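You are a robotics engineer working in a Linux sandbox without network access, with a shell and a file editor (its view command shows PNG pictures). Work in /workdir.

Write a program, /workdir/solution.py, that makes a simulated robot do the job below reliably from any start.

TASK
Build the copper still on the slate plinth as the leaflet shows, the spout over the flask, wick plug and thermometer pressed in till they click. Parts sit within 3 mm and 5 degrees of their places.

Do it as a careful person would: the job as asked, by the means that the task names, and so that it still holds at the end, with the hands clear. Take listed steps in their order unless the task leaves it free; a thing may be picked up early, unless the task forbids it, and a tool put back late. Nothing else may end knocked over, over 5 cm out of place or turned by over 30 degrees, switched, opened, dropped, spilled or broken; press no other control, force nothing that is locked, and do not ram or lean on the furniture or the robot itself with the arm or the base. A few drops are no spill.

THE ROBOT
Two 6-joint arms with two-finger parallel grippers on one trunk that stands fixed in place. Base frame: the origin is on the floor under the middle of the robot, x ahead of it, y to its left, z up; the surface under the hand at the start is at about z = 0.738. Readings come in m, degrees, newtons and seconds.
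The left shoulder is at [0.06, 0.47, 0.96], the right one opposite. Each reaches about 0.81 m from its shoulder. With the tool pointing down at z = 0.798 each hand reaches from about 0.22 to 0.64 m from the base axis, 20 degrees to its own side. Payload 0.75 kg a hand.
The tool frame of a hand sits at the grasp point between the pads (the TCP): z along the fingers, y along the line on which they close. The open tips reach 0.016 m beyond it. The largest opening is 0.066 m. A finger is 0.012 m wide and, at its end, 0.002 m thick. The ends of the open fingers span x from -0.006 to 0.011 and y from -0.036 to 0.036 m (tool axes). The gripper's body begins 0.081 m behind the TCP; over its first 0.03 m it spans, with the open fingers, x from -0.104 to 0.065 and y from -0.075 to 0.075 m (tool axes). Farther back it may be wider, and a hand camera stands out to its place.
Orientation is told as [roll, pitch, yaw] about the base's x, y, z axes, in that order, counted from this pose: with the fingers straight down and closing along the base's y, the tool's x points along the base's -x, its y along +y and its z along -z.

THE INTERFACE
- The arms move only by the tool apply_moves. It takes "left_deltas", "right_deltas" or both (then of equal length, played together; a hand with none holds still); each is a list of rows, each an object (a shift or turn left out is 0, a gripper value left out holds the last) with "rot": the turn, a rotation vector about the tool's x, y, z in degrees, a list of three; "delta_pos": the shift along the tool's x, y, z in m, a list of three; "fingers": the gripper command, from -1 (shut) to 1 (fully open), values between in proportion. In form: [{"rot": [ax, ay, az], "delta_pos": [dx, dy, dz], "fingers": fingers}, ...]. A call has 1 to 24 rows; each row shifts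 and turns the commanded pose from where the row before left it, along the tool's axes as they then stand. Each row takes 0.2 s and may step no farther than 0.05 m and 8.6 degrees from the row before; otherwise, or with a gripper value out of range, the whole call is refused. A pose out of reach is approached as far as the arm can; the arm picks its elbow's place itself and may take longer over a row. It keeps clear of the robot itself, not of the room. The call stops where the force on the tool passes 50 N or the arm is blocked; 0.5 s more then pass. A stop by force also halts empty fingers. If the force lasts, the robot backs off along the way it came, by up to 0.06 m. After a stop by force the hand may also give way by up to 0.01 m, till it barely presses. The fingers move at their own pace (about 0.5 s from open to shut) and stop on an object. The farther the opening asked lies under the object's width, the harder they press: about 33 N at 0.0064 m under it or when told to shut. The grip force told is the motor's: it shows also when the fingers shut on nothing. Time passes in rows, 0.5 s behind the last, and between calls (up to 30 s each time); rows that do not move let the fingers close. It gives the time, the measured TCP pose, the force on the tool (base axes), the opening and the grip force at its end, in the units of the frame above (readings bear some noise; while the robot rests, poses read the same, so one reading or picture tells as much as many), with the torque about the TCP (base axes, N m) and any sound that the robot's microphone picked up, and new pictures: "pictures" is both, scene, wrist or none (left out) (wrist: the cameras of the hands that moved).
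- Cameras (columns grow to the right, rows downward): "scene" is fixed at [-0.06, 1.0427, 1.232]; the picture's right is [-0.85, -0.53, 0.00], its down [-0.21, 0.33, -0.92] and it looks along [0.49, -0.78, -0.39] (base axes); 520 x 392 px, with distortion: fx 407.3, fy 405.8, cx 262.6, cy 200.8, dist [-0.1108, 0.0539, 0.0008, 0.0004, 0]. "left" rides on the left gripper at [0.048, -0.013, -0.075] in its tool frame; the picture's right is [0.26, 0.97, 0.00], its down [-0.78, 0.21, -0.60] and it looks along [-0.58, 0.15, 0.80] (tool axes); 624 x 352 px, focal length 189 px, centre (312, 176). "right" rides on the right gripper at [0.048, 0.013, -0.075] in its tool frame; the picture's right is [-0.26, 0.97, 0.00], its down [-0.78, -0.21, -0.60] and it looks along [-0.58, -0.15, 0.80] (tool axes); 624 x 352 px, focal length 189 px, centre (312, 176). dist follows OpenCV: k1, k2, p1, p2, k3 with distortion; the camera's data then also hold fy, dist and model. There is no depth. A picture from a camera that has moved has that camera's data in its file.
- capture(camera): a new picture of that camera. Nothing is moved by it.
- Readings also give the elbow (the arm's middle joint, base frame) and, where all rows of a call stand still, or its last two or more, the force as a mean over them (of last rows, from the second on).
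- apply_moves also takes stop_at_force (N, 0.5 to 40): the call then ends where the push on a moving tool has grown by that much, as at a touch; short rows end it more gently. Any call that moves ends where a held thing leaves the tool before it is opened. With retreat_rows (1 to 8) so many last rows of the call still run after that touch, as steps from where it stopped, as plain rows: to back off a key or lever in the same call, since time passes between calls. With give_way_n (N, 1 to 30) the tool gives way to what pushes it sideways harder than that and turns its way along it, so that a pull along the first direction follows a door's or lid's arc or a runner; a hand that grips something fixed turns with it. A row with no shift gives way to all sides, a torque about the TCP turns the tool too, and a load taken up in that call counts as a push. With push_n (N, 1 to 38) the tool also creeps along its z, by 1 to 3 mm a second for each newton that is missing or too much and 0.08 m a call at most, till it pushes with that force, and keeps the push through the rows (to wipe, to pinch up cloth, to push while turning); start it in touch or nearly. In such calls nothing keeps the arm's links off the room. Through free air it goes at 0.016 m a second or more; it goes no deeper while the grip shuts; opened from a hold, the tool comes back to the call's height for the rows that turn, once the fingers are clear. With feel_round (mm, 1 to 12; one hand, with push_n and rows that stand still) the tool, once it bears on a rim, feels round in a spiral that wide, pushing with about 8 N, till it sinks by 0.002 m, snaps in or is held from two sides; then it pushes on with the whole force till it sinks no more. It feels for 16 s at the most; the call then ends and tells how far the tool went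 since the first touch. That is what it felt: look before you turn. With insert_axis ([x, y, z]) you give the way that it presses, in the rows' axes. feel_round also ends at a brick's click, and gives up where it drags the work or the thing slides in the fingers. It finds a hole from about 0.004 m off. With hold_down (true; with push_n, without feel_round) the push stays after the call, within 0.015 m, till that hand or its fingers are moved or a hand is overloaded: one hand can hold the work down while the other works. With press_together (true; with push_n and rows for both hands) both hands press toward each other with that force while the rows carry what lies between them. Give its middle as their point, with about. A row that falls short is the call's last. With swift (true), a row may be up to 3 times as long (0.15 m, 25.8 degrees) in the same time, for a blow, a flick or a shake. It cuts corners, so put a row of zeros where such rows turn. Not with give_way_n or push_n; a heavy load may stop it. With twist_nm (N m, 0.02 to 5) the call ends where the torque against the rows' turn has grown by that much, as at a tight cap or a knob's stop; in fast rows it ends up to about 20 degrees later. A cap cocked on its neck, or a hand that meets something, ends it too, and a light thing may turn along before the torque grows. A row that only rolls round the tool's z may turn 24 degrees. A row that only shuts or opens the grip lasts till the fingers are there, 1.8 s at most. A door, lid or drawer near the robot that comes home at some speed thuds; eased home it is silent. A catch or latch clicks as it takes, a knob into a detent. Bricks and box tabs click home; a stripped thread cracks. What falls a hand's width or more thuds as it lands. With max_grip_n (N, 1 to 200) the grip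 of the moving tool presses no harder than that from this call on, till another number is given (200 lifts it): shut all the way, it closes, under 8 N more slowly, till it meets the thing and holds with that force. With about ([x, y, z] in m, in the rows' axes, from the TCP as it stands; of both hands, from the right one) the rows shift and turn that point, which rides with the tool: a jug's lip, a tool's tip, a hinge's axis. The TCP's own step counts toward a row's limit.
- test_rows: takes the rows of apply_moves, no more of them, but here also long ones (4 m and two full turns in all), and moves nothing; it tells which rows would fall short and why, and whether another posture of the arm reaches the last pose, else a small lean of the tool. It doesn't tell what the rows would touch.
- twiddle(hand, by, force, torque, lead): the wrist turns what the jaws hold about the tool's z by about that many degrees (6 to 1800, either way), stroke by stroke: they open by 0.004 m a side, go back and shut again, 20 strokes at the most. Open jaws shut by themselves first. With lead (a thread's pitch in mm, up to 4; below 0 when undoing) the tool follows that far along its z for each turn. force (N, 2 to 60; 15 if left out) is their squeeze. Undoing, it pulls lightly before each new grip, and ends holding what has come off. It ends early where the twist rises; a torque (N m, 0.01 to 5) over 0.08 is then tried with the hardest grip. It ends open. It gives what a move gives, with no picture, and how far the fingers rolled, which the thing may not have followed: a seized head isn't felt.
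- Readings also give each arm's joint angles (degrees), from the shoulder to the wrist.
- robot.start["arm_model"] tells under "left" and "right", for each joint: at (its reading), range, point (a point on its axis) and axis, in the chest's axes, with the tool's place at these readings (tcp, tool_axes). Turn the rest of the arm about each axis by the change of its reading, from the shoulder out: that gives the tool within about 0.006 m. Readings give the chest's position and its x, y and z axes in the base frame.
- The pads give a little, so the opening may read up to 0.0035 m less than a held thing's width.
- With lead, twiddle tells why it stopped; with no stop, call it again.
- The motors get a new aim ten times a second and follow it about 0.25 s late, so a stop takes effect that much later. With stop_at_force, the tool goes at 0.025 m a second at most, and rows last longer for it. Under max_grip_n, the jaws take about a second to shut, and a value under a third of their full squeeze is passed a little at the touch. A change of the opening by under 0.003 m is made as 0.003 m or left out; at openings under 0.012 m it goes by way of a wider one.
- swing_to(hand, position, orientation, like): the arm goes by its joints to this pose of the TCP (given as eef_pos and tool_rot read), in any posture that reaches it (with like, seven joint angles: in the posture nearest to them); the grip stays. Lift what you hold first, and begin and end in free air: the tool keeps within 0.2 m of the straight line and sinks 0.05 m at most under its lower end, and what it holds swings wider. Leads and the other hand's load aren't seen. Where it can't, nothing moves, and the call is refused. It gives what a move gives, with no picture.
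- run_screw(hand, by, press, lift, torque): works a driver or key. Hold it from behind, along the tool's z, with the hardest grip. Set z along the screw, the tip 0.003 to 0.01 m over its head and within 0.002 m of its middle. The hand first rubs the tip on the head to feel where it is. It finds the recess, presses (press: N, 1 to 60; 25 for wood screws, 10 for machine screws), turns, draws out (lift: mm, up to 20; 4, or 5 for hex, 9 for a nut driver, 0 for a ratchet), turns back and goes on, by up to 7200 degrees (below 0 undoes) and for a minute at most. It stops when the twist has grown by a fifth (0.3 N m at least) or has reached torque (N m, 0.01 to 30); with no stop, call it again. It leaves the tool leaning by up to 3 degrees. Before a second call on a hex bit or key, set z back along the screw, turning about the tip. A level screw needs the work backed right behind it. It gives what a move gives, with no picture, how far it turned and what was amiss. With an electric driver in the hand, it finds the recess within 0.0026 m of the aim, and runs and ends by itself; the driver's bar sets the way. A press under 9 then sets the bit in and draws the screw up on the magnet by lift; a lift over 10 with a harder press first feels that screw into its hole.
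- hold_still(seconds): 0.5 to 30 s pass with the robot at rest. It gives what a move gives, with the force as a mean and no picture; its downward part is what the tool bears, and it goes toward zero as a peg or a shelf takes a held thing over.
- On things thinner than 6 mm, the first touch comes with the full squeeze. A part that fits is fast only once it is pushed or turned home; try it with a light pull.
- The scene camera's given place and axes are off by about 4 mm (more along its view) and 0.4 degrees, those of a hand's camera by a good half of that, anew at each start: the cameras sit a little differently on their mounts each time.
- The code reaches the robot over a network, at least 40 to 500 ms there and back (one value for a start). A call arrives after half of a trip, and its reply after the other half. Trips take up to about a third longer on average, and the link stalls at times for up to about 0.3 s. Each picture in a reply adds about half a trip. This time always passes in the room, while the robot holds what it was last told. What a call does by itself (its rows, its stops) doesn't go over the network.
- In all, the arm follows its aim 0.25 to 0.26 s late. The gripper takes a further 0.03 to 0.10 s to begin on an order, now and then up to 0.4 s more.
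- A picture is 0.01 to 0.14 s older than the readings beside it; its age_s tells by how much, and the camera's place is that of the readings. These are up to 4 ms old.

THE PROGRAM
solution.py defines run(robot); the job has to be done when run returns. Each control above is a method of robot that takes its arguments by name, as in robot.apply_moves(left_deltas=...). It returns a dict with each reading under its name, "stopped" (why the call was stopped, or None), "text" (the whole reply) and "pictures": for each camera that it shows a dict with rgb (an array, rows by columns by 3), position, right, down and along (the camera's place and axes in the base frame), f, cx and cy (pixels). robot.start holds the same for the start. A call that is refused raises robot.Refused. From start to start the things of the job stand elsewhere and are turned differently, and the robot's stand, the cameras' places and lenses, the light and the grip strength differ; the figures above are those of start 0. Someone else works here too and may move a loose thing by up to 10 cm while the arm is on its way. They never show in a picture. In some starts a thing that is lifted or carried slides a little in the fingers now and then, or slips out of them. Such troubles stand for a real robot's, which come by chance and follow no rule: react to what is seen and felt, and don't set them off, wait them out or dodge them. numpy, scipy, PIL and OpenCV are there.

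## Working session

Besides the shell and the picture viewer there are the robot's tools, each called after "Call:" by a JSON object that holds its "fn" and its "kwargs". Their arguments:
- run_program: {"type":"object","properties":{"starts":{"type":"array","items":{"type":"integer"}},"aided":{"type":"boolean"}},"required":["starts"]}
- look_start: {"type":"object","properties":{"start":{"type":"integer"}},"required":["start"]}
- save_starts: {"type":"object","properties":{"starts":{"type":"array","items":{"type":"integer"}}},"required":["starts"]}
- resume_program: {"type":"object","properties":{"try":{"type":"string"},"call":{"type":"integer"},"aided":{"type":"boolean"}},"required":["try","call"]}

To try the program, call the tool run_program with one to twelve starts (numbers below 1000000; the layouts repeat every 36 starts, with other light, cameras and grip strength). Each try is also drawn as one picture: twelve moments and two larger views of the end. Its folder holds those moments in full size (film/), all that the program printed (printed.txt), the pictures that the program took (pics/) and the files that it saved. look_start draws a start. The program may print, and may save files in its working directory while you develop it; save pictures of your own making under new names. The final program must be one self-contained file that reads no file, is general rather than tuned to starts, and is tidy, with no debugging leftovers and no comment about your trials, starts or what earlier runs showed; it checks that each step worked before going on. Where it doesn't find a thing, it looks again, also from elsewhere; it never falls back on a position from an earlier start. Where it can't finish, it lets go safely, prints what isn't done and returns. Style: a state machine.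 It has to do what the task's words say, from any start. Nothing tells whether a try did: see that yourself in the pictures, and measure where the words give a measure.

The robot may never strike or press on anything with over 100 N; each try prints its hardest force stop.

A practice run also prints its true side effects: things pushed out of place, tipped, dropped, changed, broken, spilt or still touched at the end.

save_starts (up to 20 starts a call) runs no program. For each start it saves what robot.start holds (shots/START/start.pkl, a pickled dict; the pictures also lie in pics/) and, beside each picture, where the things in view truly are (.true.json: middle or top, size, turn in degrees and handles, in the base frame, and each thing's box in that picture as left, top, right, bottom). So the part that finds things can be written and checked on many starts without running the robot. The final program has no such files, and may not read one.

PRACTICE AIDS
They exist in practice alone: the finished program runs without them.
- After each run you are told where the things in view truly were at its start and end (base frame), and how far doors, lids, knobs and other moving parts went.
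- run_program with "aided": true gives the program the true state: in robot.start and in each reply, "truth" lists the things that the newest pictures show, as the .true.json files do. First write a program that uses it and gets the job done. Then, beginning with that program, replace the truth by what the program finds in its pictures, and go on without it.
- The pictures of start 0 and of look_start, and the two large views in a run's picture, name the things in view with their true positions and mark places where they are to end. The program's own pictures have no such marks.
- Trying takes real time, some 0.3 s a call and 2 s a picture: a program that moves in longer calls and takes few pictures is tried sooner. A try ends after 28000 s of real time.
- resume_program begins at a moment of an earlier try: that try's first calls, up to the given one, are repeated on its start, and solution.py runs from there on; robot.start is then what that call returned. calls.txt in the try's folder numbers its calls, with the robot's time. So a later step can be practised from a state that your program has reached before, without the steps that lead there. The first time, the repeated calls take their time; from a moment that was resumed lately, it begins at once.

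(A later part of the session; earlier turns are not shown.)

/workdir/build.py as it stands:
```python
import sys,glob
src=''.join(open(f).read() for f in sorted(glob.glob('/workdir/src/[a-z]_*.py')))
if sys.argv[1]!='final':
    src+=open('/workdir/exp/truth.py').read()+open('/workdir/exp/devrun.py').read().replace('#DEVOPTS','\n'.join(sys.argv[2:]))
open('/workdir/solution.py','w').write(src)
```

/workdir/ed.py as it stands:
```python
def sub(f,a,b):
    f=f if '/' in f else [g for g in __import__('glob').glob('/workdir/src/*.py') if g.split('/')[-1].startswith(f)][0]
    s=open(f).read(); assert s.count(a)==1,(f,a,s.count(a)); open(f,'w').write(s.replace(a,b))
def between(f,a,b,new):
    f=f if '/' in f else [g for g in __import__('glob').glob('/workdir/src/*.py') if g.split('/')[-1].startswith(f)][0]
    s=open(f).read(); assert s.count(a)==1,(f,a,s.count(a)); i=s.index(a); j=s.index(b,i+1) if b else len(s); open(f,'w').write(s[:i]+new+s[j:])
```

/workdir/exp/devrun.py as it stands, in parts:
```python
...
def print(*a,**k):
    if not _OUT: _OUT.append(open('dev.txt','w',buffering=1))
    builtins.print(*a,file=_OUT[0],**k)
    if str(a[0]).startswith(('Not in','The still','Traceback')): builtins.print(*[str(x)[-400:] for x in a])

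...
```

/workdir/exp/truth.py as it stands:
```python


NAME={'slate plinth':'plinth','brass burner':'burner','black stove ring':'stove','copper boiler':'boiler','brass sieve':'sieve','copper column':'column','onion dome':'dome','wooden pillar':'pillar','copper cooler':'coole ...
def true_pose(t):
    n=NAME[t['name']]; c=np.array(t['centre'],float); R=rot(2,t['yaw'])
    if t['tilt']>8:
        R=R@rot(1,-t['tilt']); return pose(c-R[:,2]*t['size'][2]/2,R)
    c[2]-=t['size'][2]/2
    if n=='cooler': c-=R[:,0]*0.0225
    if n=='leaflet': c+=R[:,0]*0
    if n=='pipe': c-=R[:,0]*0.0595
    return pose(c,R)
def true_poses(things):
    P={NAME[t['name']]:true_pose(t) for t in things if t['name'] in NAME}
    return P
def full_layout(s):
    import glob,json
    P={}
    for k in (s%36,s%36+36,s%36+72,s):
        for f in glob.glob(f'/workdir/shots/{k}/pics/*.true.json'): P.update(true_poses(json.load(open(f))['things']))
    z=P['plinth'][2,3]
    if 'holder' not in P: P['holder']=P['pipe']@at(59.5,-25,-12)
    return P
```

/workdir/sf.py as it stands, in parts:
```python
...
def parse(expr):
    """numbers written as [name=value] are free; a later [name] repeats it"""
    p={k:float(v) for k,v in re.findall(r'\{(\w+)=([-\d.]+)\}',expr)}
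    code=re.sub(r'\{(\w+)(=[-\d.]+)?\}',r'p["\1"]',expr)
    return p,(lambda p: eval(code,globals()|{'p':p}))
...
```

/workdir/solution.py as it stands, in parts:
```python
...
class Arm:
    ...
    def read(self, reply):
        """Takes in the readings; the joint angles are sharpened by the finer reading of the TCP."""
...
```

Call:
{"fn": "run_program", "kwargs": {"starts": [361,359,358,364,357], "aided": true}}

```text
start 361: the program ran to its end; ended at 1446 s after 962 calls; force stops 0; side effects: none; picture: runs/086_start361/film.png
truly, at the start (base frame, m): slate plinth middle [0.39, -0.073, 0.749], turned -81.0 degrees; brass burner middle [0.203, 0.331, 0.749], turned -105.0 degrees; black stove ring middle [0.469, 0.29, 0.764], turned 13.0 degrees; copper boiler middle [0.32, 0.323, 0.775], turned -54.0 degrees; copper column middle [0.499, 0.033, 0.76], turned -172.0 degrees; onion dome middle [0.366, 0.196, 0.767], turned 99.0 degrees; wooden pillar middle [0.251, -0.088, 0.776], turned -78.0 degrees; copper cooler middle [0.28, -0.348, 0.777], turned -174.0 degrees; cooling coil middle [0.266, -0.214, 0.782], turned -119.0 degrees; receiving flask middle [0.551, -0.268, 0.766], turned -74.0 degrees; swan neck pipe middle [0.449, -0.386, 0.788], turned -81.0 degrees; wick plug middle [0.583, -0.33, 0.745], turned -15.0 degrees; round thermometer middle [0.559, -0.196, 0.749], turned -104.0 degrees; knurled spindle middle [0.325, 0.438, 0.786], turned -86.0 degrees; pipe holder middle [0.425, -0.39, 0.768], turned -81.0 degrees; leaflet middle [0.642, 0.319, 0.868], turned -86.0 degrees
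truly, at the end (base frame, m): slate plinth middle [0.39, -0.073, 0.749], turned -81.0 degrees; brass burner middle [0.377, 0.01, 0.769], turned -82.0 degrees; black stove ring middle [0.377, 0.011, 0.784], turned -18.0 degrees; copper boiler middle [0.377, 0.012, 0.845], turned -91.0 degrees; copper column middle [0.377, 0.012, 0.9], turned 177.0 degrees; onion dome middle [0.377, 0.012, 0.947], turned 84.0 degrees; wooden pillar middle [0.396, -0.108, 0.796], turned -93.0 degrees; copper cooler middle [0.399, -0.13, 0.871], turned -82.0 degrees; cooling coil middle [0.397, -0.107, 0.887], turned -122.0 degrees; receiving flask middle [0.408, -0.179, 0.786], turned -57.0 degrees; swan neck pipe middle [0.387, -0.047, 0.966], turned -81.0 degrees; knurled spindle middle [0.325, 0.438, 0.786], turned -86.0 degrees; brass spacer middle [0.32, 0.513, 0.766], turned -86.0 degrees; black hand wheel middle [0.239, 0.44, 0.751], turned -86.0 degrees; brass spacer middle [0.315, 0.583, 0.766], turned -86.0 degrees; peg board middle [0.275, 0.51, 0.761], turned -86.0 degrees
The still is built.
VERDICT

start 359: the program ran to its end; ended at 1651 s after 1067 calls; force stops 0; side effects: none; picture: runs/086_start359/film.png
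truly, at the start (base frame, m): slate plinth middle [0.451, -0.002, 0.757], turned -86.0 degrees; brass burner middle [0.325, 0.201, 0.758], turned -108.0 degrees; black stove ring middle [0.311, 0.065, 0.773], turned 171.0 degrees; copper boiler middle [0.487, 0.308, 0.784], turned 1.0 degrees; brass sieve middle [0.617, -0.007, 0.761], turned -119.0 degrees; copper column middle [0.489, 0.212, 0.769], turned -129.0 degrees; onion dome middle [0.333, 0.408, 0.776], turned 103.0 degrees; wooden pillar middle [0.324, -0.17, 0.785], turned -88.0 degrees; copper cooler middle [0.399, -0.343, 0.785], turned -22.0 degrees; cooling coil middle [0.422, -0.436, 0.791], turned -90.0 degrees; receiving flask middle [0.312, -0.012, 0.775], turned 167.0 degrees; swan neck pipe middle [0.578, -0.329, 0.797], turned -88.0 degrees; wick plug middle [0.523, -0.19, 0.753], turned 162.0 degrees; round thermometer middle [0.655, -0.194, 0.757], turned -49.0 degrees; pipe holder middle [0.553, -0.33, 0.777], turned -88.0 degrees
truly, at the end (base frame, m): slate plinth middle [0.451, -0.002, 0.757], turned -86.0 degrees; brass burner middle [0.445, 0.083, 0.778], turned -106.0 degrees; black stove ring middle [0.444, 0.083, 0.793], turned -177.0 degrees; copper boiler middle [0.444, 0.082, 0.854], turned -22.0 degrees; copper column middle [0.445, 0.082, 0.909], turned -144.0 degrees; onion dome middle [0.445, 0.082, 0.956], turned 71.0 degrees; wooden pillar middle [0.453, -0.037, 0.805], turned -89.0 degrees; copper cooler middle [0.455, -0.06, 0.879], turned -85.0 degrees; cooling coil middle [0.453, -0.038, 0.896], turned 6.0 degrees; receiving flask middle [0.458, -0.109, 0.795], turned 149.0 degrees; swan neck pipe middle [0.448, 0.022, 0.975], turned -86.0 degrees; knurled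 spindle middle [0.439, 0.521, 0.794], turned -90.0 degrees; black hand wheel middle [0.354, 0.528, 0.76], turned -90.0 degrees; black thumb nut middle [0.355, 0.606, 0.761], turned -90.0 degrees; brass spacer middle [0.44, 0.596, 0.774], turned -90.0 degrees; peg board middle [0.395, 0.596, 0.77], turned -90.0 degrees
The still is built.
VERDICT

start 358: the program ran to its end; ended at 1643 s after 1050 calls; force stops 0; side effects: none; picture: runs/086_start358/film.png
truly, at the start (base frame, m): slate plinth middle [0.49, -0.035, 0.756], turned -91.0 degrees; brass burner middle [0.268, 0.208, 0.756], turned 0.0 degrees; black stove ring middle [0.331, 0.039, 0.771], turned -40.0 degrees; copper boiler middle [0.29, 0.397, 0.782], turned 95.0 degrees; brass sieve middle [0.678, 0.104, 0.76], turned 98.0 degrees; copper column middle [0.348, 0.202, 0.767], turned 146.0 degrees; onion dome middle [0.491, 0.315, 0.774], turned -119.0 degrees; wooden pillar middle [0.322, -0.338, 0.783], turned 89.0 degrees; copper cooler middle [0.351, -0.426, 0.784], turned 164.0 degrees; cooling coil middle [0.675, -0.324, 0.789], turned -169.0 degrees; receiving flask middle [0.429, -0.323, 0.773], turned 76.0 degrees; swan neck pipe middle [0.569, -0.317, 0.795], turned -88.0 degrees; wick plug middle [0.322, -0.269, 0.752], turned -131.0 degrees; round thermometer middle [0.347, -0.129, 0.756], turned 142.0 degrees; knurled spindle middle [0.396, 0.515, 0.793], turned -87.0 degrees
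truly, at the end (base frame, m): slate plinth middle [0.49, -0.035, 0.756], turned -91.0 degrees; brass burner middle [0.49, 0.05, 0.776], turned 83.0 degrees; black stove ring middle [0.491, 0.05, 0.791], turned -25.0 degrees; copper boiler middle [0.491, 0.051, 0.852], turned 157.0 degrees; copper column middle [0.49, 0.05, 0.907], turned 23.0 degrees; onion dome middle [0.49, 0.05, 0.954], turned 164.0 degrees; wooden pillar middle [0.489, -0.07, 0.803], turned 105.0 degrees; copper cooler middle [0.488, -0.093, 0.878], turned -91.0 degrees; cooling coil middle [0.488, -0.07, 0.895], turned -136.0 degrees; receiving flask middle [0.488, -0.142, 0.793], turned 90.0 degrees; swan neck pipe middle [0.489, -0.009, 0.973], turned -91.0 degrees; wick plug middle [0.49, 0.05, 0.795], turned -113.0 degrees; knurled spindle middle [0.396, 0.515, 0.793], turned -87.0 degrees; black hand wheel middle [0.31, 0.518, 0.758], turned -87.0 degrees; black thumb nut middle [0.307, 0.596, 0.759], turned -87.0 degrees; brass spacer middle [0.392, 0.59, 0.773], turned -87.0 degrees
The still is built.
VERDICT

start 364: the program ran to its end; ended at 1582 s after 883 calls; force stops 0; side effects: none; picture: runs/086_start364/film.png
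truly, at the start (base frame, m): slate plinth middle [0.367, 0.005, 0.751], turned -90.0 degrees; brass burner middle [0.348, 0.339, 0.751], turned -160.0 degrees; black stove ring middle [0.492, 0.033, 0.766], turned -39.0 degrees; copper boiler middle [0.422, 0.467, 0.777], turned 4.0 degrees; brass sieve middle [0.198, -0.066, 0.755], turned 34.0 degrees; copper column middle [0.365, 0.242, 0.762], turned -26.0 degrees; onion dome middle [0.274, 0.219, 0.769], turned -63.0 degrees; wooden pillar middle [0.53, -0.112, 0.778], turned -62.0 degrees; copper cooler middle [0.276, -0.39, 0.779], turned -16.0 degrees; cooling coil middle [0.218, 0.1, 0.784], turned 51.0 degrees; receiving flask middle [0.211, -0.164, 0.768], turned -30.0 degrees; swan neck pipe middle [0.429, -0.316, 0.79], turned -89.0 degrees; wick plug middle [0.42, -0.435, 0.748], turned -64.0 degrees; round thermometer middle [0.513, -0.201, 0.751], turned 139.0 degrees; leaflet middle [0.616, 0.342, 0.87], turned -90.0 degrees; knurled spindle middle [0.32, 0.535, 0.788], turned -90.0 degrees
truly, at the end (base frame, m): slate plinth middle [0.367, 0.005, 0.751], turned -90.0 degrees; brass burner middle [0.366, 0.09, 0.771], turned 172.0 degrees; black stove ring middle [0.367, 0.09, 0.786], turned -45.0 degrees; copper boiler middle [0.367, 0.09, 0.847], turned -47.0 degrees; copper column middle [0.366, 0.09, 0.902], turned -42.0 degrees; wooden pillar middle [0.367, -0.03, 0.798], turned -38.0 degrees; copper cooler middle [0.367, -0.053, 0.873], turned -90.0 degrees; receiving flask middle [0.367, -0.104, 0.788], turned -36.0 degrees; knurled spindle middle [0.32, 0.535, 0.788], turned -90.0 degrees; black hand wheel middle [0.235, 0.541, 0.753], turned -90.0 degrees; brass spacer middle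 [0.319, 0.61, 0.768], turned -90.0 degrees; peg board middle [0.274, 0.609, 0.763], turned -90.0 degrees; brass spacer middle [0.319, 0.68, 0.768], turned -90.0 degrees; red crossbar middle [0.434, 0.62, 0.749], turned -90.0 degrees; pipe holder middle [0.404, -0.317, 0.77], turned -89.0 degrees; leaflet middle [0.616, 0.342, 0.87], turned -90.0 degrees
truly, parts that move: light switch rocker turns from -7 (shut) to 7 (open) degrees: 7 at the start, 7 to 7 on the way, 7 at the end
The still is built.
VERDICT

start 357: the program ran to its end; ended at 1603 s after 934 calls; force stops 0; side effects: none; picture: runs/086_start357/film.png
truly, at the start (base frame, m): slate plinth middle [0.519, -0.099, 0.75], turned -85.0 degrees; brass burner middle [0.408, 0.125, 0.75], turned 70.0 degrees; black stove ring middle [0.379, -0.161, 0.765], turned -96.0 degrees; copper boiler middle [0.502, 0.29, 0.776], turned -104.0 degrees; brass sieve middle [0.327, -0.04, 0.754], turned -70.0 degrees; copper column middle [0.539, 0.164, 0.761], turned -19.0 degrees; onion dome middle [0.353, 0.249, 0.768], turned 105.0 degrees; wooden pillar middle [0.387, -0.539, 0.777], turned 52.0 degrees; copper cooler middle [0.348, -0.269, 0.778], turned 75.0 degrees; cooling coil middle [0.663, -0.35, 0.783], turned 144.0 degrees; receiving flask middle [0.339, -0.46, 0.767], turned 94.0 degrees; swan neck pipe middle [0.547, -0.394, 0.789], turned -106.0 degrees; wick plug middle [0.626, -0.208, 0.746], turned -107.0 degrees; round thermometer middle [0.296, -0.384, 0.75], turned 179.0 degrees; knurled spindle middle [0.492, 0.419, 0.787], turned -93.0 degrees; black hand wheel middle [0.407, 0.431, 0.752], turned -93.0 degrees
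truly, at the end (base frame, m): slate plinth middle [0.519, -0.099, 0.75], turned -85.0 degrees; brass burner middle [0.51, -0.015, 0.77], turned 0.0 degrees; black stove ring middle [0.511, -0.014, 0.785], turned -35.0 degrees; copper boiler middle [0.511, -0.014, 0.846], turned -54.0 degrees; copper column middle [0.512, -0.014, 0.901], turned 4.0 degrees; onion dome middle [0.513, -0.014, 0.948], turned 26.0 degrees; wooden pillar middle [0.522, -0.134, 0.797], turned 101.0 degrees; copper cooler middle [0.525, -0.157, 0.872], turned -84.0 degrees; cooling coil middle [0.522, -0.134, 0.888], turned 168.0 degrees; receiving flask middle [0.528, -0.207, 0.787], turned 122.0 degrees; swan neck pipe middle [0.517, -0.073, 0.967], turned -86.0 degrees; round thermometer middle [0.513, -0.014, 1.009], turned 122.0 degrees; black hand wheel middle [0.407, 0.431, 0.752], turned -93.0 degrees; black thumb nut middle [0.412, 0.509, 0.753], turned -93.0 degrees; knurled spindle middle [0.492, 0.419, 0.787], turned -93.0 degrees; black thumb nut middle [0.416, 0.574, 0.753], turned -93.0 degrees
The still is built.
VERDICT
```

```bash
cd /workdir && ./ds.sh $(ls runs | grep ^086)
```

```text
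== 086_start357
surv@8 no-pill no-wick insp@52 | burn@60Lc3 | flas@109Rc1 | pill@164Rc1 | wick@220R>tc14 stray wick [ 1.5 1.3 -2.7] 1 | wick@249L>tc6 <TROUBLE 254 approach the wick is not where it was> surv@255 no-wick insp@299 | wick@306R>tc8 | wick@338Rc2 snap378 t1 s0.0 p0.7 e0.6 push@383 | stov@407Rc3 | boil@460Lc3 | siev@513Rc2 | colu@570Lc3 | dome@623Lc3 | cool@673Rc4 | coil@721Rc1 | pipe@779Rc5 retr@825 | ther@858Rc3 t1 s1.1z5 p1.9 e2.4 push@908 snap922 t0 s0.4 p1.4 e2.2 <The still is built.> <VERDICT>
== 086_start358
surv@8 no-coil no-pipe no-wick insp@52 | burn@58Lc2 | flas@108Rc1 | pill@160Rc1 | wick@213R>tc6 | wick@244Lc2 <TROUBLE 248 approach the wick is not where it was> surv@250 no-wick insp@295 | wick@301R>tc6 stray wick [0.1 0.2 5.9] 5 | wick@331Lc2 snap393 push@398 | stov@425Lc2 | boil@484Lc2 | siev@535Lc6 | colu@589Lc2 | dome@644Lc2 | cool@704Rc4 | coil@760Rc1 <TROUBLE 791 insert the coil has swung between the fingers> put_@791 <TROUBLE 794 lift the coil has swung between the fingers> put_@794 surv@809 | coil@853Rc1 t0 s1.5 p2.6 e0.4 | pipe@913Rc6 | ther@972Lc2 t1 s0.5z4 p1.8 e0.4 push@1022 snap1036 <The still is built.> <VERDICT>
== 086_start359
surv@8 no-wick insp@52 | burn@59Lc1 | flas@111Rc1 | pill@162Rc1 | wick@214R>tc11 | wick@243R>tc5 <TROUBLE 257 carry the right arm fell short (stopped in row 21 (right h> surv@261 stray wick [-2. -0.8 -2.7] 2 no-wick insp@306 | wick@312R>tc12 | wick@340R>tc5 | wick@367Lc1 snap424 t2 s0.0 p0.2 e1.1 push@429 | stov@450Lc2 | boil@509Lc1 <TROUBLE 525 lift the left arm fell short (stopped in row 5 (left hand)> surv@529 | boil@573Lc1 <TROUBLE 576 approach the boiler is not where it was> surv@578 | boil@622Lc1 | siev@673Rc6 t0 s1.0 p2.1 e0.9 | colu@729Lc1 | dome@777Lc2 | cool@836Rc4 | coil@893Rc2 | pipe@953Rc5 | ther@1012Rc4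 snap1056 t1 s0.4 p2.1 e1.2 <The still is built.> <VERDICT>
== 086_start361
surv@8 no-wick insp@52 | boil@60L>tc3 <TROUBLE 65 approach the boiler is not where it was> surv@66 | burn@110L>tsc9 | burn@135Lc1 | flas@187Rc1 | pill@236Rc1 | wick@289R>tc6 | wick@319Lc1 retr@380 snap406 t2 s0.0 p0.3 e0.4 push@411 | stov@430Lc2 | boil@485Lc1 | siev@542Rc2 | colu@596Lc1 | dome@654Lc1 | cool@701Rc3 | coil@760Rc1 | pipe@817Rc4 | ther@885Rc1 t1 s0.4z5 p1.6 e2.1 push@933 snap948 t0 s0.4 p1.6 e2.0 <The still is built.> <VERDICT>
== 086_start364
surv@8 no-cool no-wick insp@52 | burn@59Lc1 | flas@104Rc1 | pill@154Rc1 <TROUBLE 159 approach the pillar is not where it was> surv@160 | pill@206Rc1 | wick@269R>tc5 | wick@300Lc1 snap357 t1 s0.0 p1.0 e0.9 push@362 | stov@384Lc3 | boil@441Lc1 | siev@497Rc3 | colu@545Lc1 | dome@593Lc1 | cool@645Rc3 | coil@704Rc1 | pipe@764Rc6 | pipe@770Rc6 | ther@830Rc3 snap873 <The still is built.> <VERDICT>
```

```bash
cd /workdir && rm -rf old/src_ctx20 && cp -r src old/src_ctx20 && python build.py final && wc solution.py && grep -n -i "truth\|pickle\|open(\|DEV\b\|debug\|print(\|trial\|runs/\|TODO" solution.py | cut -c1-160; sed -n 1,32p solution.py; python -m pyflakes solution.py 2>&1 | head; python - <<'EOF'
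import random
random.seed(20); lay=list(range(36)); random.shuffle(lay)
print([36*random.randrange(30,2000)+k for k in lay])
EOF
```

```text
  2785  17761 142256 solution.py
2140:                print("trouble:", trouble)
2143:        print("Not in place: " + ", ".join(missing) if missing else "The still is built.")
import math
from contextlib import contextmanager, suppress
from dataclasses import dataclass, field, replace
from functools import lru_cache
from itertools import compress, islice, pairwise, product

import cv2
import numpy as np
from scipy.interpolate import CubicSpline
from scipy.ndimage import distance_transform_edt
from scipy.optimize import least_squares
from scipy.sparse.csgraph import dijkstra
from scipy.spatial import cKDTree
from scipy.spatial.distance import cdist
from scipy.spatial.transform import Rotation

MM = 1e-3
UP = np.array([0.0, 0.0, 1.0])


# ---------------------------------------------------------------- poses (4 x 4 matrices)

def unit(v):
    v = np.asarray(v, float)
    return v / np.maximum(np.linalg.norm(v, axis=-1, keepdims=True), 1e-12)


def wrap(degrees):
    return (degrees + 180.0) % 360.0 - 180.0


def ramp(x, low, high):
python3.13: No module named pyflakes
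[15096, 19791, 52235, 57425, 21990, 23555, 51973, 20006, 13136, 47073, 9763, 67832, 2795, 20773, 53122, 18358, 64421, 63096, 17263, 43413, 18604, 5198, 2034, 59991, 48631, 46588, 23223, 21674, 11189, 52285, 48744, 25822, 45308, 54258, 34072, 67905]
```

```bash
cd /workdir && cat > e.py <<'EOF'
from ed import *
sub('a_','import math\n','''"""Builds the copper still on its plinth, in the order of the leaflet.

The hand cameras survey the table, and models of the parts are fitted to the pictures. The same fits tell how far
the soft arms stand off their readings. Each part is then gripped, gripped anew where its way needs that, lined up
over its seat under both cameras, let down by feel and checked; the two plugs are pressed till they click.

The state machine is the class Job at the end of the file. Its main states:

    finding     begin > survey > calibrate > review > search (<> inspect) > choose
    towing      choose > approach > tow > drag > choose
    building    choose > approach > poise > grasp > lift > carry > align > insert (<> retry) > lower > release > check > choose
    plugs       ... insert > press > release > check (<> push_home) > choose
    mishaps     any state > recover (> put_aside) > survey
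    the end     choose or recover > finish
"""
import math
''')
EOF
python e.py && python build.py final && python - <<'EOF'
import ast,re,collections
s=open('/workdir/solution.py').read(); t=ast.parse(s)
cnt=collections.Counter(re.findall(r'\w+',s))
names=[n.name for n in ast.walk(t) if isinstance(n,(ast.FunctionDef,ast.ClassDef))]+[a.asname or a.name for n in ast.walk(t) if isinstance(n,(ast.Import,ast.ImportFrom)) for a in n.names]+[x.id for n in t.body if isinstance(n,ast.Assign) for x in ast.walk(n.targets[0]) if isinstance(x,ast.Name)]
print('unused:',[n for n in names if cnt[n]<2])
for f in ast.walk(t):
    if isinstance(f,ast.FunctionDef):
        st={x.id for x in ast.walk(f) if isinstance(x,ast.Name) and isinstance(x.ctx,ast.Store)}|{a.arg for a in f.args.args}; ld={x.id for x in ast.walk(f) if isinstance(x,ast.Name) and isinstance(x.ctx,ast.Load)}
        u=st-ld-{'_','self'}
        if u: print(f.name,u)
EOF
```

```text
unused: ['__len__']
limb {'eye'}
```

Call:
{"fn": "run_program", "kwargs": {"starts": [15096,19791,52235,57425,21990]}}

```text
start 15096: the program ran to its end; ended at 1350 s after 929 calls; force stops 0; side effects: none; picture: runs/087_start15096/film.png
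truly, at the start (base frame, m): slate plinth middle [0.426, -0.014, 0.757], turned -94.0 degrees; brass burner middle [0.293, 0.211, 0.757], turned 116.0 degrees; black stove ring middle [0.447, 0.237, 0.772], turned -105.0 degrees; copper boiler middle [0.506, 0.358, 0.783], turned -59.0 degrees; brass sieve middle [0.611, -0.042, 0.761], turned 169.0 degrees; copper column middle [0.566, 0.178, 0.768], turned -150.0 degrees; onion dome middle [0.284, 0.053, 0.775], turned 48.0 degrees; wooden pillar middle [0.272, -0.179, 0.784], turned 162.0 degrees; copper cooler middle [0.39, -0.425, 0.785], turned -13.0 degrees; cooling coil middle [0.589, -0.134, 0.79], turned -170.0 degrees; receiving flask middle [0.285, -0.062, 0.774], turned -77.0 degrees; swan neck pipe middle [0.583, -0.332, 0.796], turned -85.0 degrees; wick plug middle [0.311, -0.31, 0.753], turned 95.0 degrees; round thermometer middle [0.391, -0.333, 0.757], turned 132.0 degrees; pipe holder middle [0.558, -0.334, 0.776], turned -85.0 degrees; knurled spindle middle [0.39, 0.519, 0.794], turned -87.0 degrees
truly, at the end (base frame, m): slate plinth middle [0.426, -0.014, 0.757], turned -94.0 degrees; brass burner middle [0.433, 0.07, 0.777], turned 117.0 degrees; black stove ring middle [0.432, 0.071, 0.792], turned -121.0 degrees; copper boiler middle [0.432, 0.07, 0.853], turned -92.0 degrees; copper column middle [0.432, 0.071, 0.908], turned -167.0 degrees; onion dome middle [0.432, 0.071, 0.955], turned 59.0 degrees; wooden pillar middle [0.424, -0.049, 0.804], turned 158.0 degrees; copper cooler middle [0.423, -0.072, 0.878], turned -94.0 degrees; cooling coil middle [0.425, -0.048, 0.895], turned -153.0 degrees; receiving flask middle [0.417, -0.122, 0.794], turned -94.0 degrees; swan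 neck pipe middle [0.429, 0.013, 0.974], turned -93.0 degrees; round thermometer middle [0.432, 0.072, 1.016], turned 91.0 degrees; knurled spindle middle [0.39, 0.519, 0.794], turned -87.0 degrees; black hand wheel middle [0.305, 0.521, 0.759], turned -87.0 degrees; black thumb nut middle [0.301, 0.599, 0.76], turned -87.0 degrees; brass spacer middle [0.386, 0.594, 0.774], turned -87.0 degrees
The still is built.

start 19791: the program ran to its end; ended at 1538 s after 916 calls; force stops 0; side effects: none; picture: runs/087_start19791/film.png
truly, at the start (base frame, m): slate plinth middle [0.455, -0.145, 0.755], turned -86.0 degrees; brass burner middle [0.33, -0.155, 0.756], turned 116.0 degrees; black stove ring middle [0.496, 0.07, 0.771], turned -52.0 degrees; copper boiler middle [0.271, 0.116, 0.782], turned 113.0 degrees; brass sieve middle [0.326, -0.006, 0.759], turned 75.0 degrees; copper column middle [0.488, 0.178, 0.767], turned 174.0 degrees; onion dome middle [0.389, 0.082, 0.774], turned 165.0 degrees; wooden pillar middle [0.311, -0.278, 0.783], turned 110.0 degrees; copper cooler middle [0.335, -0.448, 0.783], turned -142.0 degrees; cooling coil middle [0.707, -0.189, 0.789], turned -163.0 degrees; receiving flask middle [0.434, -0.396, 0.773], turned 98.0 degrees; swan neck pipe middle [0.571, -0.419, 0.795], turned -86.0 degrees; wick plug middle [0.562, -0.12, 0.751], turned 94.0 degrees; round thermometer middle [0.559, -0.184, 0.755], turned 125.0 degrees; pipe holder middle [0.546, -0.421, 0.775], turned -86.0 degrees; knurled spindle middle [0.391, 0.402, 0.792], turned -87.0 degrees
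truly, at the end (base frame, m): slate plinth middle [0.455, -0.145, 0.755], turned -86.0 degrees; brass burner middle [0.449, -0.06, 0.776], turned 114.0 degrees; black stove ring middle [0.449, -0.061, 0.791], turned -63.0 degrees; copper boiler middle [0.449, -0.061, 0.852], turned 91.0 degrees; copper column middle [0.449, -0.061, 0.907], turned -153.0 degrees; onion dome middle [0.449, -0.061, 0.954], turned 153.0 degrees; wooden pillar middle [0.458, -0.18, 0.803], turned 110.0 degrees; copper cooler middle [0.458, -0.202, 0.877], turned -86.0 degrees; cooling coil middle [0.458, -0.18, 0.894], turned -165.0 degrees; receiving flask middle [0.462, -0.252, 0.793], turned 115.0 degrees; swan neck pipe middle [0.453, -0.121, 0.972], turned -86.0 degrees; round thermometer middle [0.449, -0.062, 1.014], turned 104.0 degrees; knurled spindle middle [0.391, 0.402, 0.792], turned -87.0 degrees; black thumb nut middle [0.302, 0.483, 0.759], turned -87.0 degrees; brass spacer middle [0.387, 0.477, 0.772], turned -87.0 degrees; black thumb nut middle [0.298, 0.548, 0.759], turned -87.0 degrees
trouble: the cooler is not where it was
The still is built.

start 52235: the program ran to its end; ended at 1808 s after 942 calls; force stops 0; side effects: none; picture: runs/087_start52235/film.png
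truly, at the start (base frame, m): slate plinth middle [0.451, -0.002, 0.757], turned -86.0 degrees; brass burner middle [0.325, 0.201, 0.758], turned -108.0 degrees; black stove ring middle [0.311, 0.065, 0.773], turned 171.0 degrees; copper boiler middle [0.487, 0.308, 0.784], turned 1.0 degrees; brass sieve middle [0.617, -0.007, 0.761], turned -119.0 degrees; copper column middle [0.489, 0.212, 0.769], turned -129.0 degrees; onion dome middle [0.333, 0.408, 0.776], turned 103.0 degrees; wooden pillar middle [0.324, -0.17, 0.785], turned -88.0 degrees; copper cooler middle [0.399, -0.343, 0.785], turned -22.0 degrees; cooling coil middle [0.422, -0.436, 0.791], turned -90.0 degrees; receiving flask middle [0.312, -0.012, 0.775], turned 167.0 degrees; swan neck pipe middle [0.578, -0.329, 0.797], turned -88.0 degrees; wick plug middle [0.523, -0.19, 0.753], turned 162.0 degrees; round thermometer middle [0.655, -0.194, 0.757], turned -49.0 degrees; pipe holder middle [0.553, -0.33, 0.777], turned -88.0 degrees
truly, at the end (base frame, m): slate plinth middle [0.451, -0.002, 0.757], turned -86.0 degrees; brass burner middle [0.445, 0.083, 0.778], turned -108.0 degrees; black stove ring middle [0.444, 0.083, 0.793], turned -177.0 degrees; copper boiler middle [0.444, 0.083, 0.854], turned -29.0 degrees; copper column middle [0.444, 0.083, 0.909], turned -145.0 degrees; onion dome middle [0.444, 0.083, 0.956], turned 70.0 degrees; wooden pillar middle [0.453, -0.037, 0.805], turned -89.0 degrees; copper cooler middle [0.455, -0.06, 0.879], turned -84.0 degrees; cooling coil middle [0.452, -0.038, 0.896], turned 5.0 degrees; receiving flask middle [0.458, -0.109, 0.795], turned 148.0 degrees; swan neck pipe middle [0.448, 0.023, 0.975], turned -86.0 degrees; round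 thermometer middle [0.444, 0.082, 1.017], turned -4.0 degrees; knurled spindle middle [0.439, 0.521, 0.794], turned -90.0 degrees; black hand wheel middle [0.354, 0.528, 0.76], turned -90.0 degrees; black thumb nut middle [0.355, 0.606, 0.761], turned -90.0 degrees; brass spacer middle [0.44, 0.596, 0.774], turned -90.0 degrees
trouble: the boiler is not where it was
trouble: the right arm fell short (stopped in row 6 (right hand): the held thing left the tool; the commanded pose is now the measured one)
The still is built.

start 57425: the simulator could not run this start; take another

start 21990: the program ran to its end; ended at 1657 s after 1096 calls; force stops 1, the hardest at 50 N; side effects: none; picture: runs/087_start21990/film.png
truly, at the start (base frame, m): slate plinth middle [0.489, -0.05, 0.75], turned -95.0 degrees; brass burner middle [0.59, 0.327, 0.751], turned 154.0 degrees; black stove ring middle [0.481, 0.172, 0.766], turned 177.0 degrees; copper boiler middle [0.593, 0.179, 0.777], turned -30.0 degrees; brass sieve middle [0.365, -0.062, 0.754], turned 3.0 degrees; copper column middle [0.489, 0.26, 0.762], turned 51.0 degrees; onion dome middle [0.382, 0.352, 0.769], turned -137.0 degrees; wooden pillar middle [0.354, -0.311, 0.778], turned 152.0 degrees; copper cooler middle [0.38, -0.458, 0.778], turned -10.0 degrees; cooling coil middle [0.382, 0.024, 0.784], turned -6.0 degrees; receiving flask middle [0.752, -0.253, 0.768], turned -158.0 degrees; swan neck pipe middle [0.539, -0.342, 0.79], turned -93.0 degrees; wick plug middle [0.608, -0.091, 0.746], turned 17.0 degrees; round thermometer middle [0.679, -0.361, 0.75], turned 79.0 degrees; knurled spindle middle [0.502, 0.47, 0.787], turned -93.0 degrees; black hand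 wheel middle [0.418, 0.481, 0.753], turned -93.0 degrees
truly, at the end (base frame, m): slate plinth middle [0.49, -0.051, 0.75], turned -95.0 degrees; brass burner middle [0.497, 0.033, 0.771], turned 124.0 degrees; black stove ring middle [0.497, 0.034, 0.786], turned -133.0 degrees; copper boiler middle [0.497, 0.035, 0.847], turned -46.0 degrees; copper column middle [0.498, 0.035, 0.902], turned 75.0 degrees; onion dome middle [0.498, 0.035, 0.949], turned 115.0 degrees; wooden pillar middle [0.486, -0.086, 0.798], turned 156.0 degrees; copper cooler middle [0.484, -0.108, 0.872], turned -97.0 degrees; cooling coil middle [0.487, -0.084, 0.889], turned -27.0 degrees; receiving flask middle [0.48, -0.159, 0.788], turned -178.0 degrees; swan neck pipe middle [0.493, -0.024, 0.968], turned -96.0 degrees; round thermometer middle [0.499, 0.035, 1.01], turned 97.0 degrees; black hand wheel middle [0.418, 0.481, 0.753], turned -93.0 degrees; knurled spindle middle [0.502, 0.47, 0.787], turned -93.0 degrees; black thumb nut middle [0.422, 0.559, 0.754], turned -93.0 degrees; peg board middle [0.461, 0.547, 0.763], turned -93.0 degrees
trouble: no grip takes the wick to its place
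trouble: the pillar is not where it was
trouble: the left arm fell short (stopped in row 1 (left hand): the force on the tool passed its limit at 50 N (the readings are from after the stop); the commanded pose is now the measured one)
The still is built.
```

```bash
cd /workdir && ls runs/087_start21990 runs/087_start21990/film | tr '\n' ' '; ls runs/087_start21990/pics | wc -l; ls runs/087_start57425 2>&1 | head; grep -n -i "stop\|heard\|snap\|click" runs/087_start21990/calls.txt | head; cat fr.py | cut -c1-220; cat runs/087_start21990/pics/100_*.json | head -c 600
```

```text
runs/087_start21990: calls.txt film film.png pics printed.txt solution.py  runs/087_start21990/film: 00_0s.png 01_31s.png 02_112s.png 03_186s.png 04_262s.png 05_363s.png 06_570s.png 07_795s.png 08_981s.png 09_1155s.png 10_1424s.png 11_1657s.png 612
ls: cannot access 'runs/087_start57425': No such file or directory
# replay pictures of a final-build run on a checkpoint of a dev run at the same start
from rv import *
from ck import ck,gmap,ST
import json
def campose(d):
    R=np.array([d['right'],d['down'],d['along']]).T
    return pose(d['position'],Rotation.from_matrix(R).as_matrix())
def feed(J,dev,run,ns):
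    W=J.world; M={}
    for v in raw_views(dev): M[v['hand']]=inv(forward(SHOULDER[v['hand']],v['q'][v['hand']=='right']))@campose(v['pic'])
    W.robot=R=Rob(0); views=[]
    for f in sorted(glob.glob(f'runs/{run}/pics/*.json'),key=lambda f:int(f.split('/')[-1].split('_')[0])):
        n,h=f.split('/')[-1][:-5].split('_')
        if int(n) not in ns: continue
        d=json.load(open(f)); d['rgb']=cv2.imread(f[:-4]+'png')[:,:,::-1].copy(); R.pic=d
        arm=W.arms[h=='right']; arm.q=inverse(SHOULDER[h],campose(d)@inv(M[h]))[0]; o=W.other(arm); o.q=REST-o.bias
        for a in W.arms: a.opening=.066; a.correct(0)
        views.append(W.picture(arm))
    return viewscat: 'runs/087_start21990/pics/100_*.json': No such file or directory
```

View /workdir/runs/087_start21990/film.png

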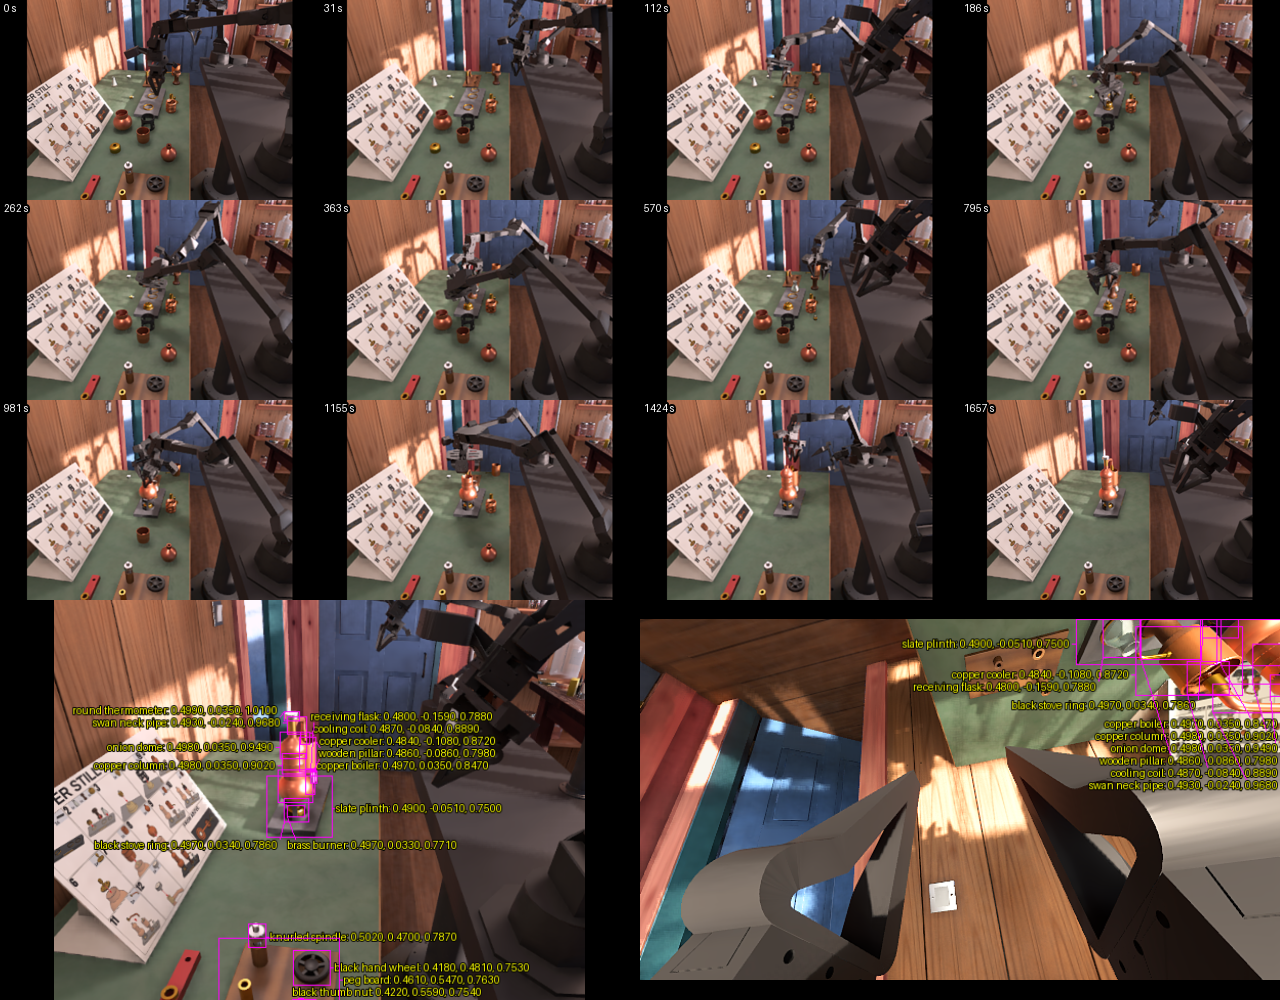

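```bash
cd /workdir && ls runs/087_start21990/pics | sed -n 200,204p | tr '\n' ' '; cat > fv.py <<'EOF'
# fv.py RUN:x,y,z ... : crops round the burner (true middle) from a final run's own pictures
import sys,glob,json,cv2,numpy as np
rows=[]
for a in sys.argv[1:]:
    run,p=a.split(':'); p=np.array([float(v) for v in p.split(',')]); got=[]
    for f in sorted(glob.glob(f'runs/{run}/pics/*[tf].json'),key=lambda f:int(f.split('/')[-1].split('_')[0])):
        d=json.load(open(f)); got.append((f,d,np.array([d['right'],d['down'],d['along']])))
    def proj(d,R,q):
        c=R@(q-d['position']); return c[:2]/c[2]*d['f']+[d['cx'],d['cy']],c
    near=[]
    for f,d,R in got:
        uv,c=proj(d,R,p+[0,0,.04])
        if c[2]>0 and np.linalg.norm(c)<.27 and 120<uv[0]<500 and 40<uv[1]<330: near.append((f,uv,c))
    ims=[]
    for i in np.linspace(.2*len(near),.72*len(near),20).astype(int):
        f,uv,c=near[i]; h=int(.06*189/c[2]); im=cv2.resize(cv2.getRectSubPix(cv2.imread(f[:-4]+'png'),(2*h,2*h),tuple(uv)),(130,130))
        ims.append(cv2.putText(im,f.split('/')[-1].split('_')[0],(2,10),0,.35,(0,255,255)))
    rows+=[np.hstack(ims[:10]),np.hstack(ims[10:]),np.full((5,1300,3),255,np.uint8)]
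cv2.imwrite('v/o.png',np.vstack(rows))
EOF
python fv.py 087_start15096:.433,.07,.777 087_start19791:.449,-.06,.776 087_start52235:.445,.083,.778 087_start21990:.497,.033,.771
```

```text
222_right.png 223_left.json 223_left.png 236_right.json 236_right.png 
```

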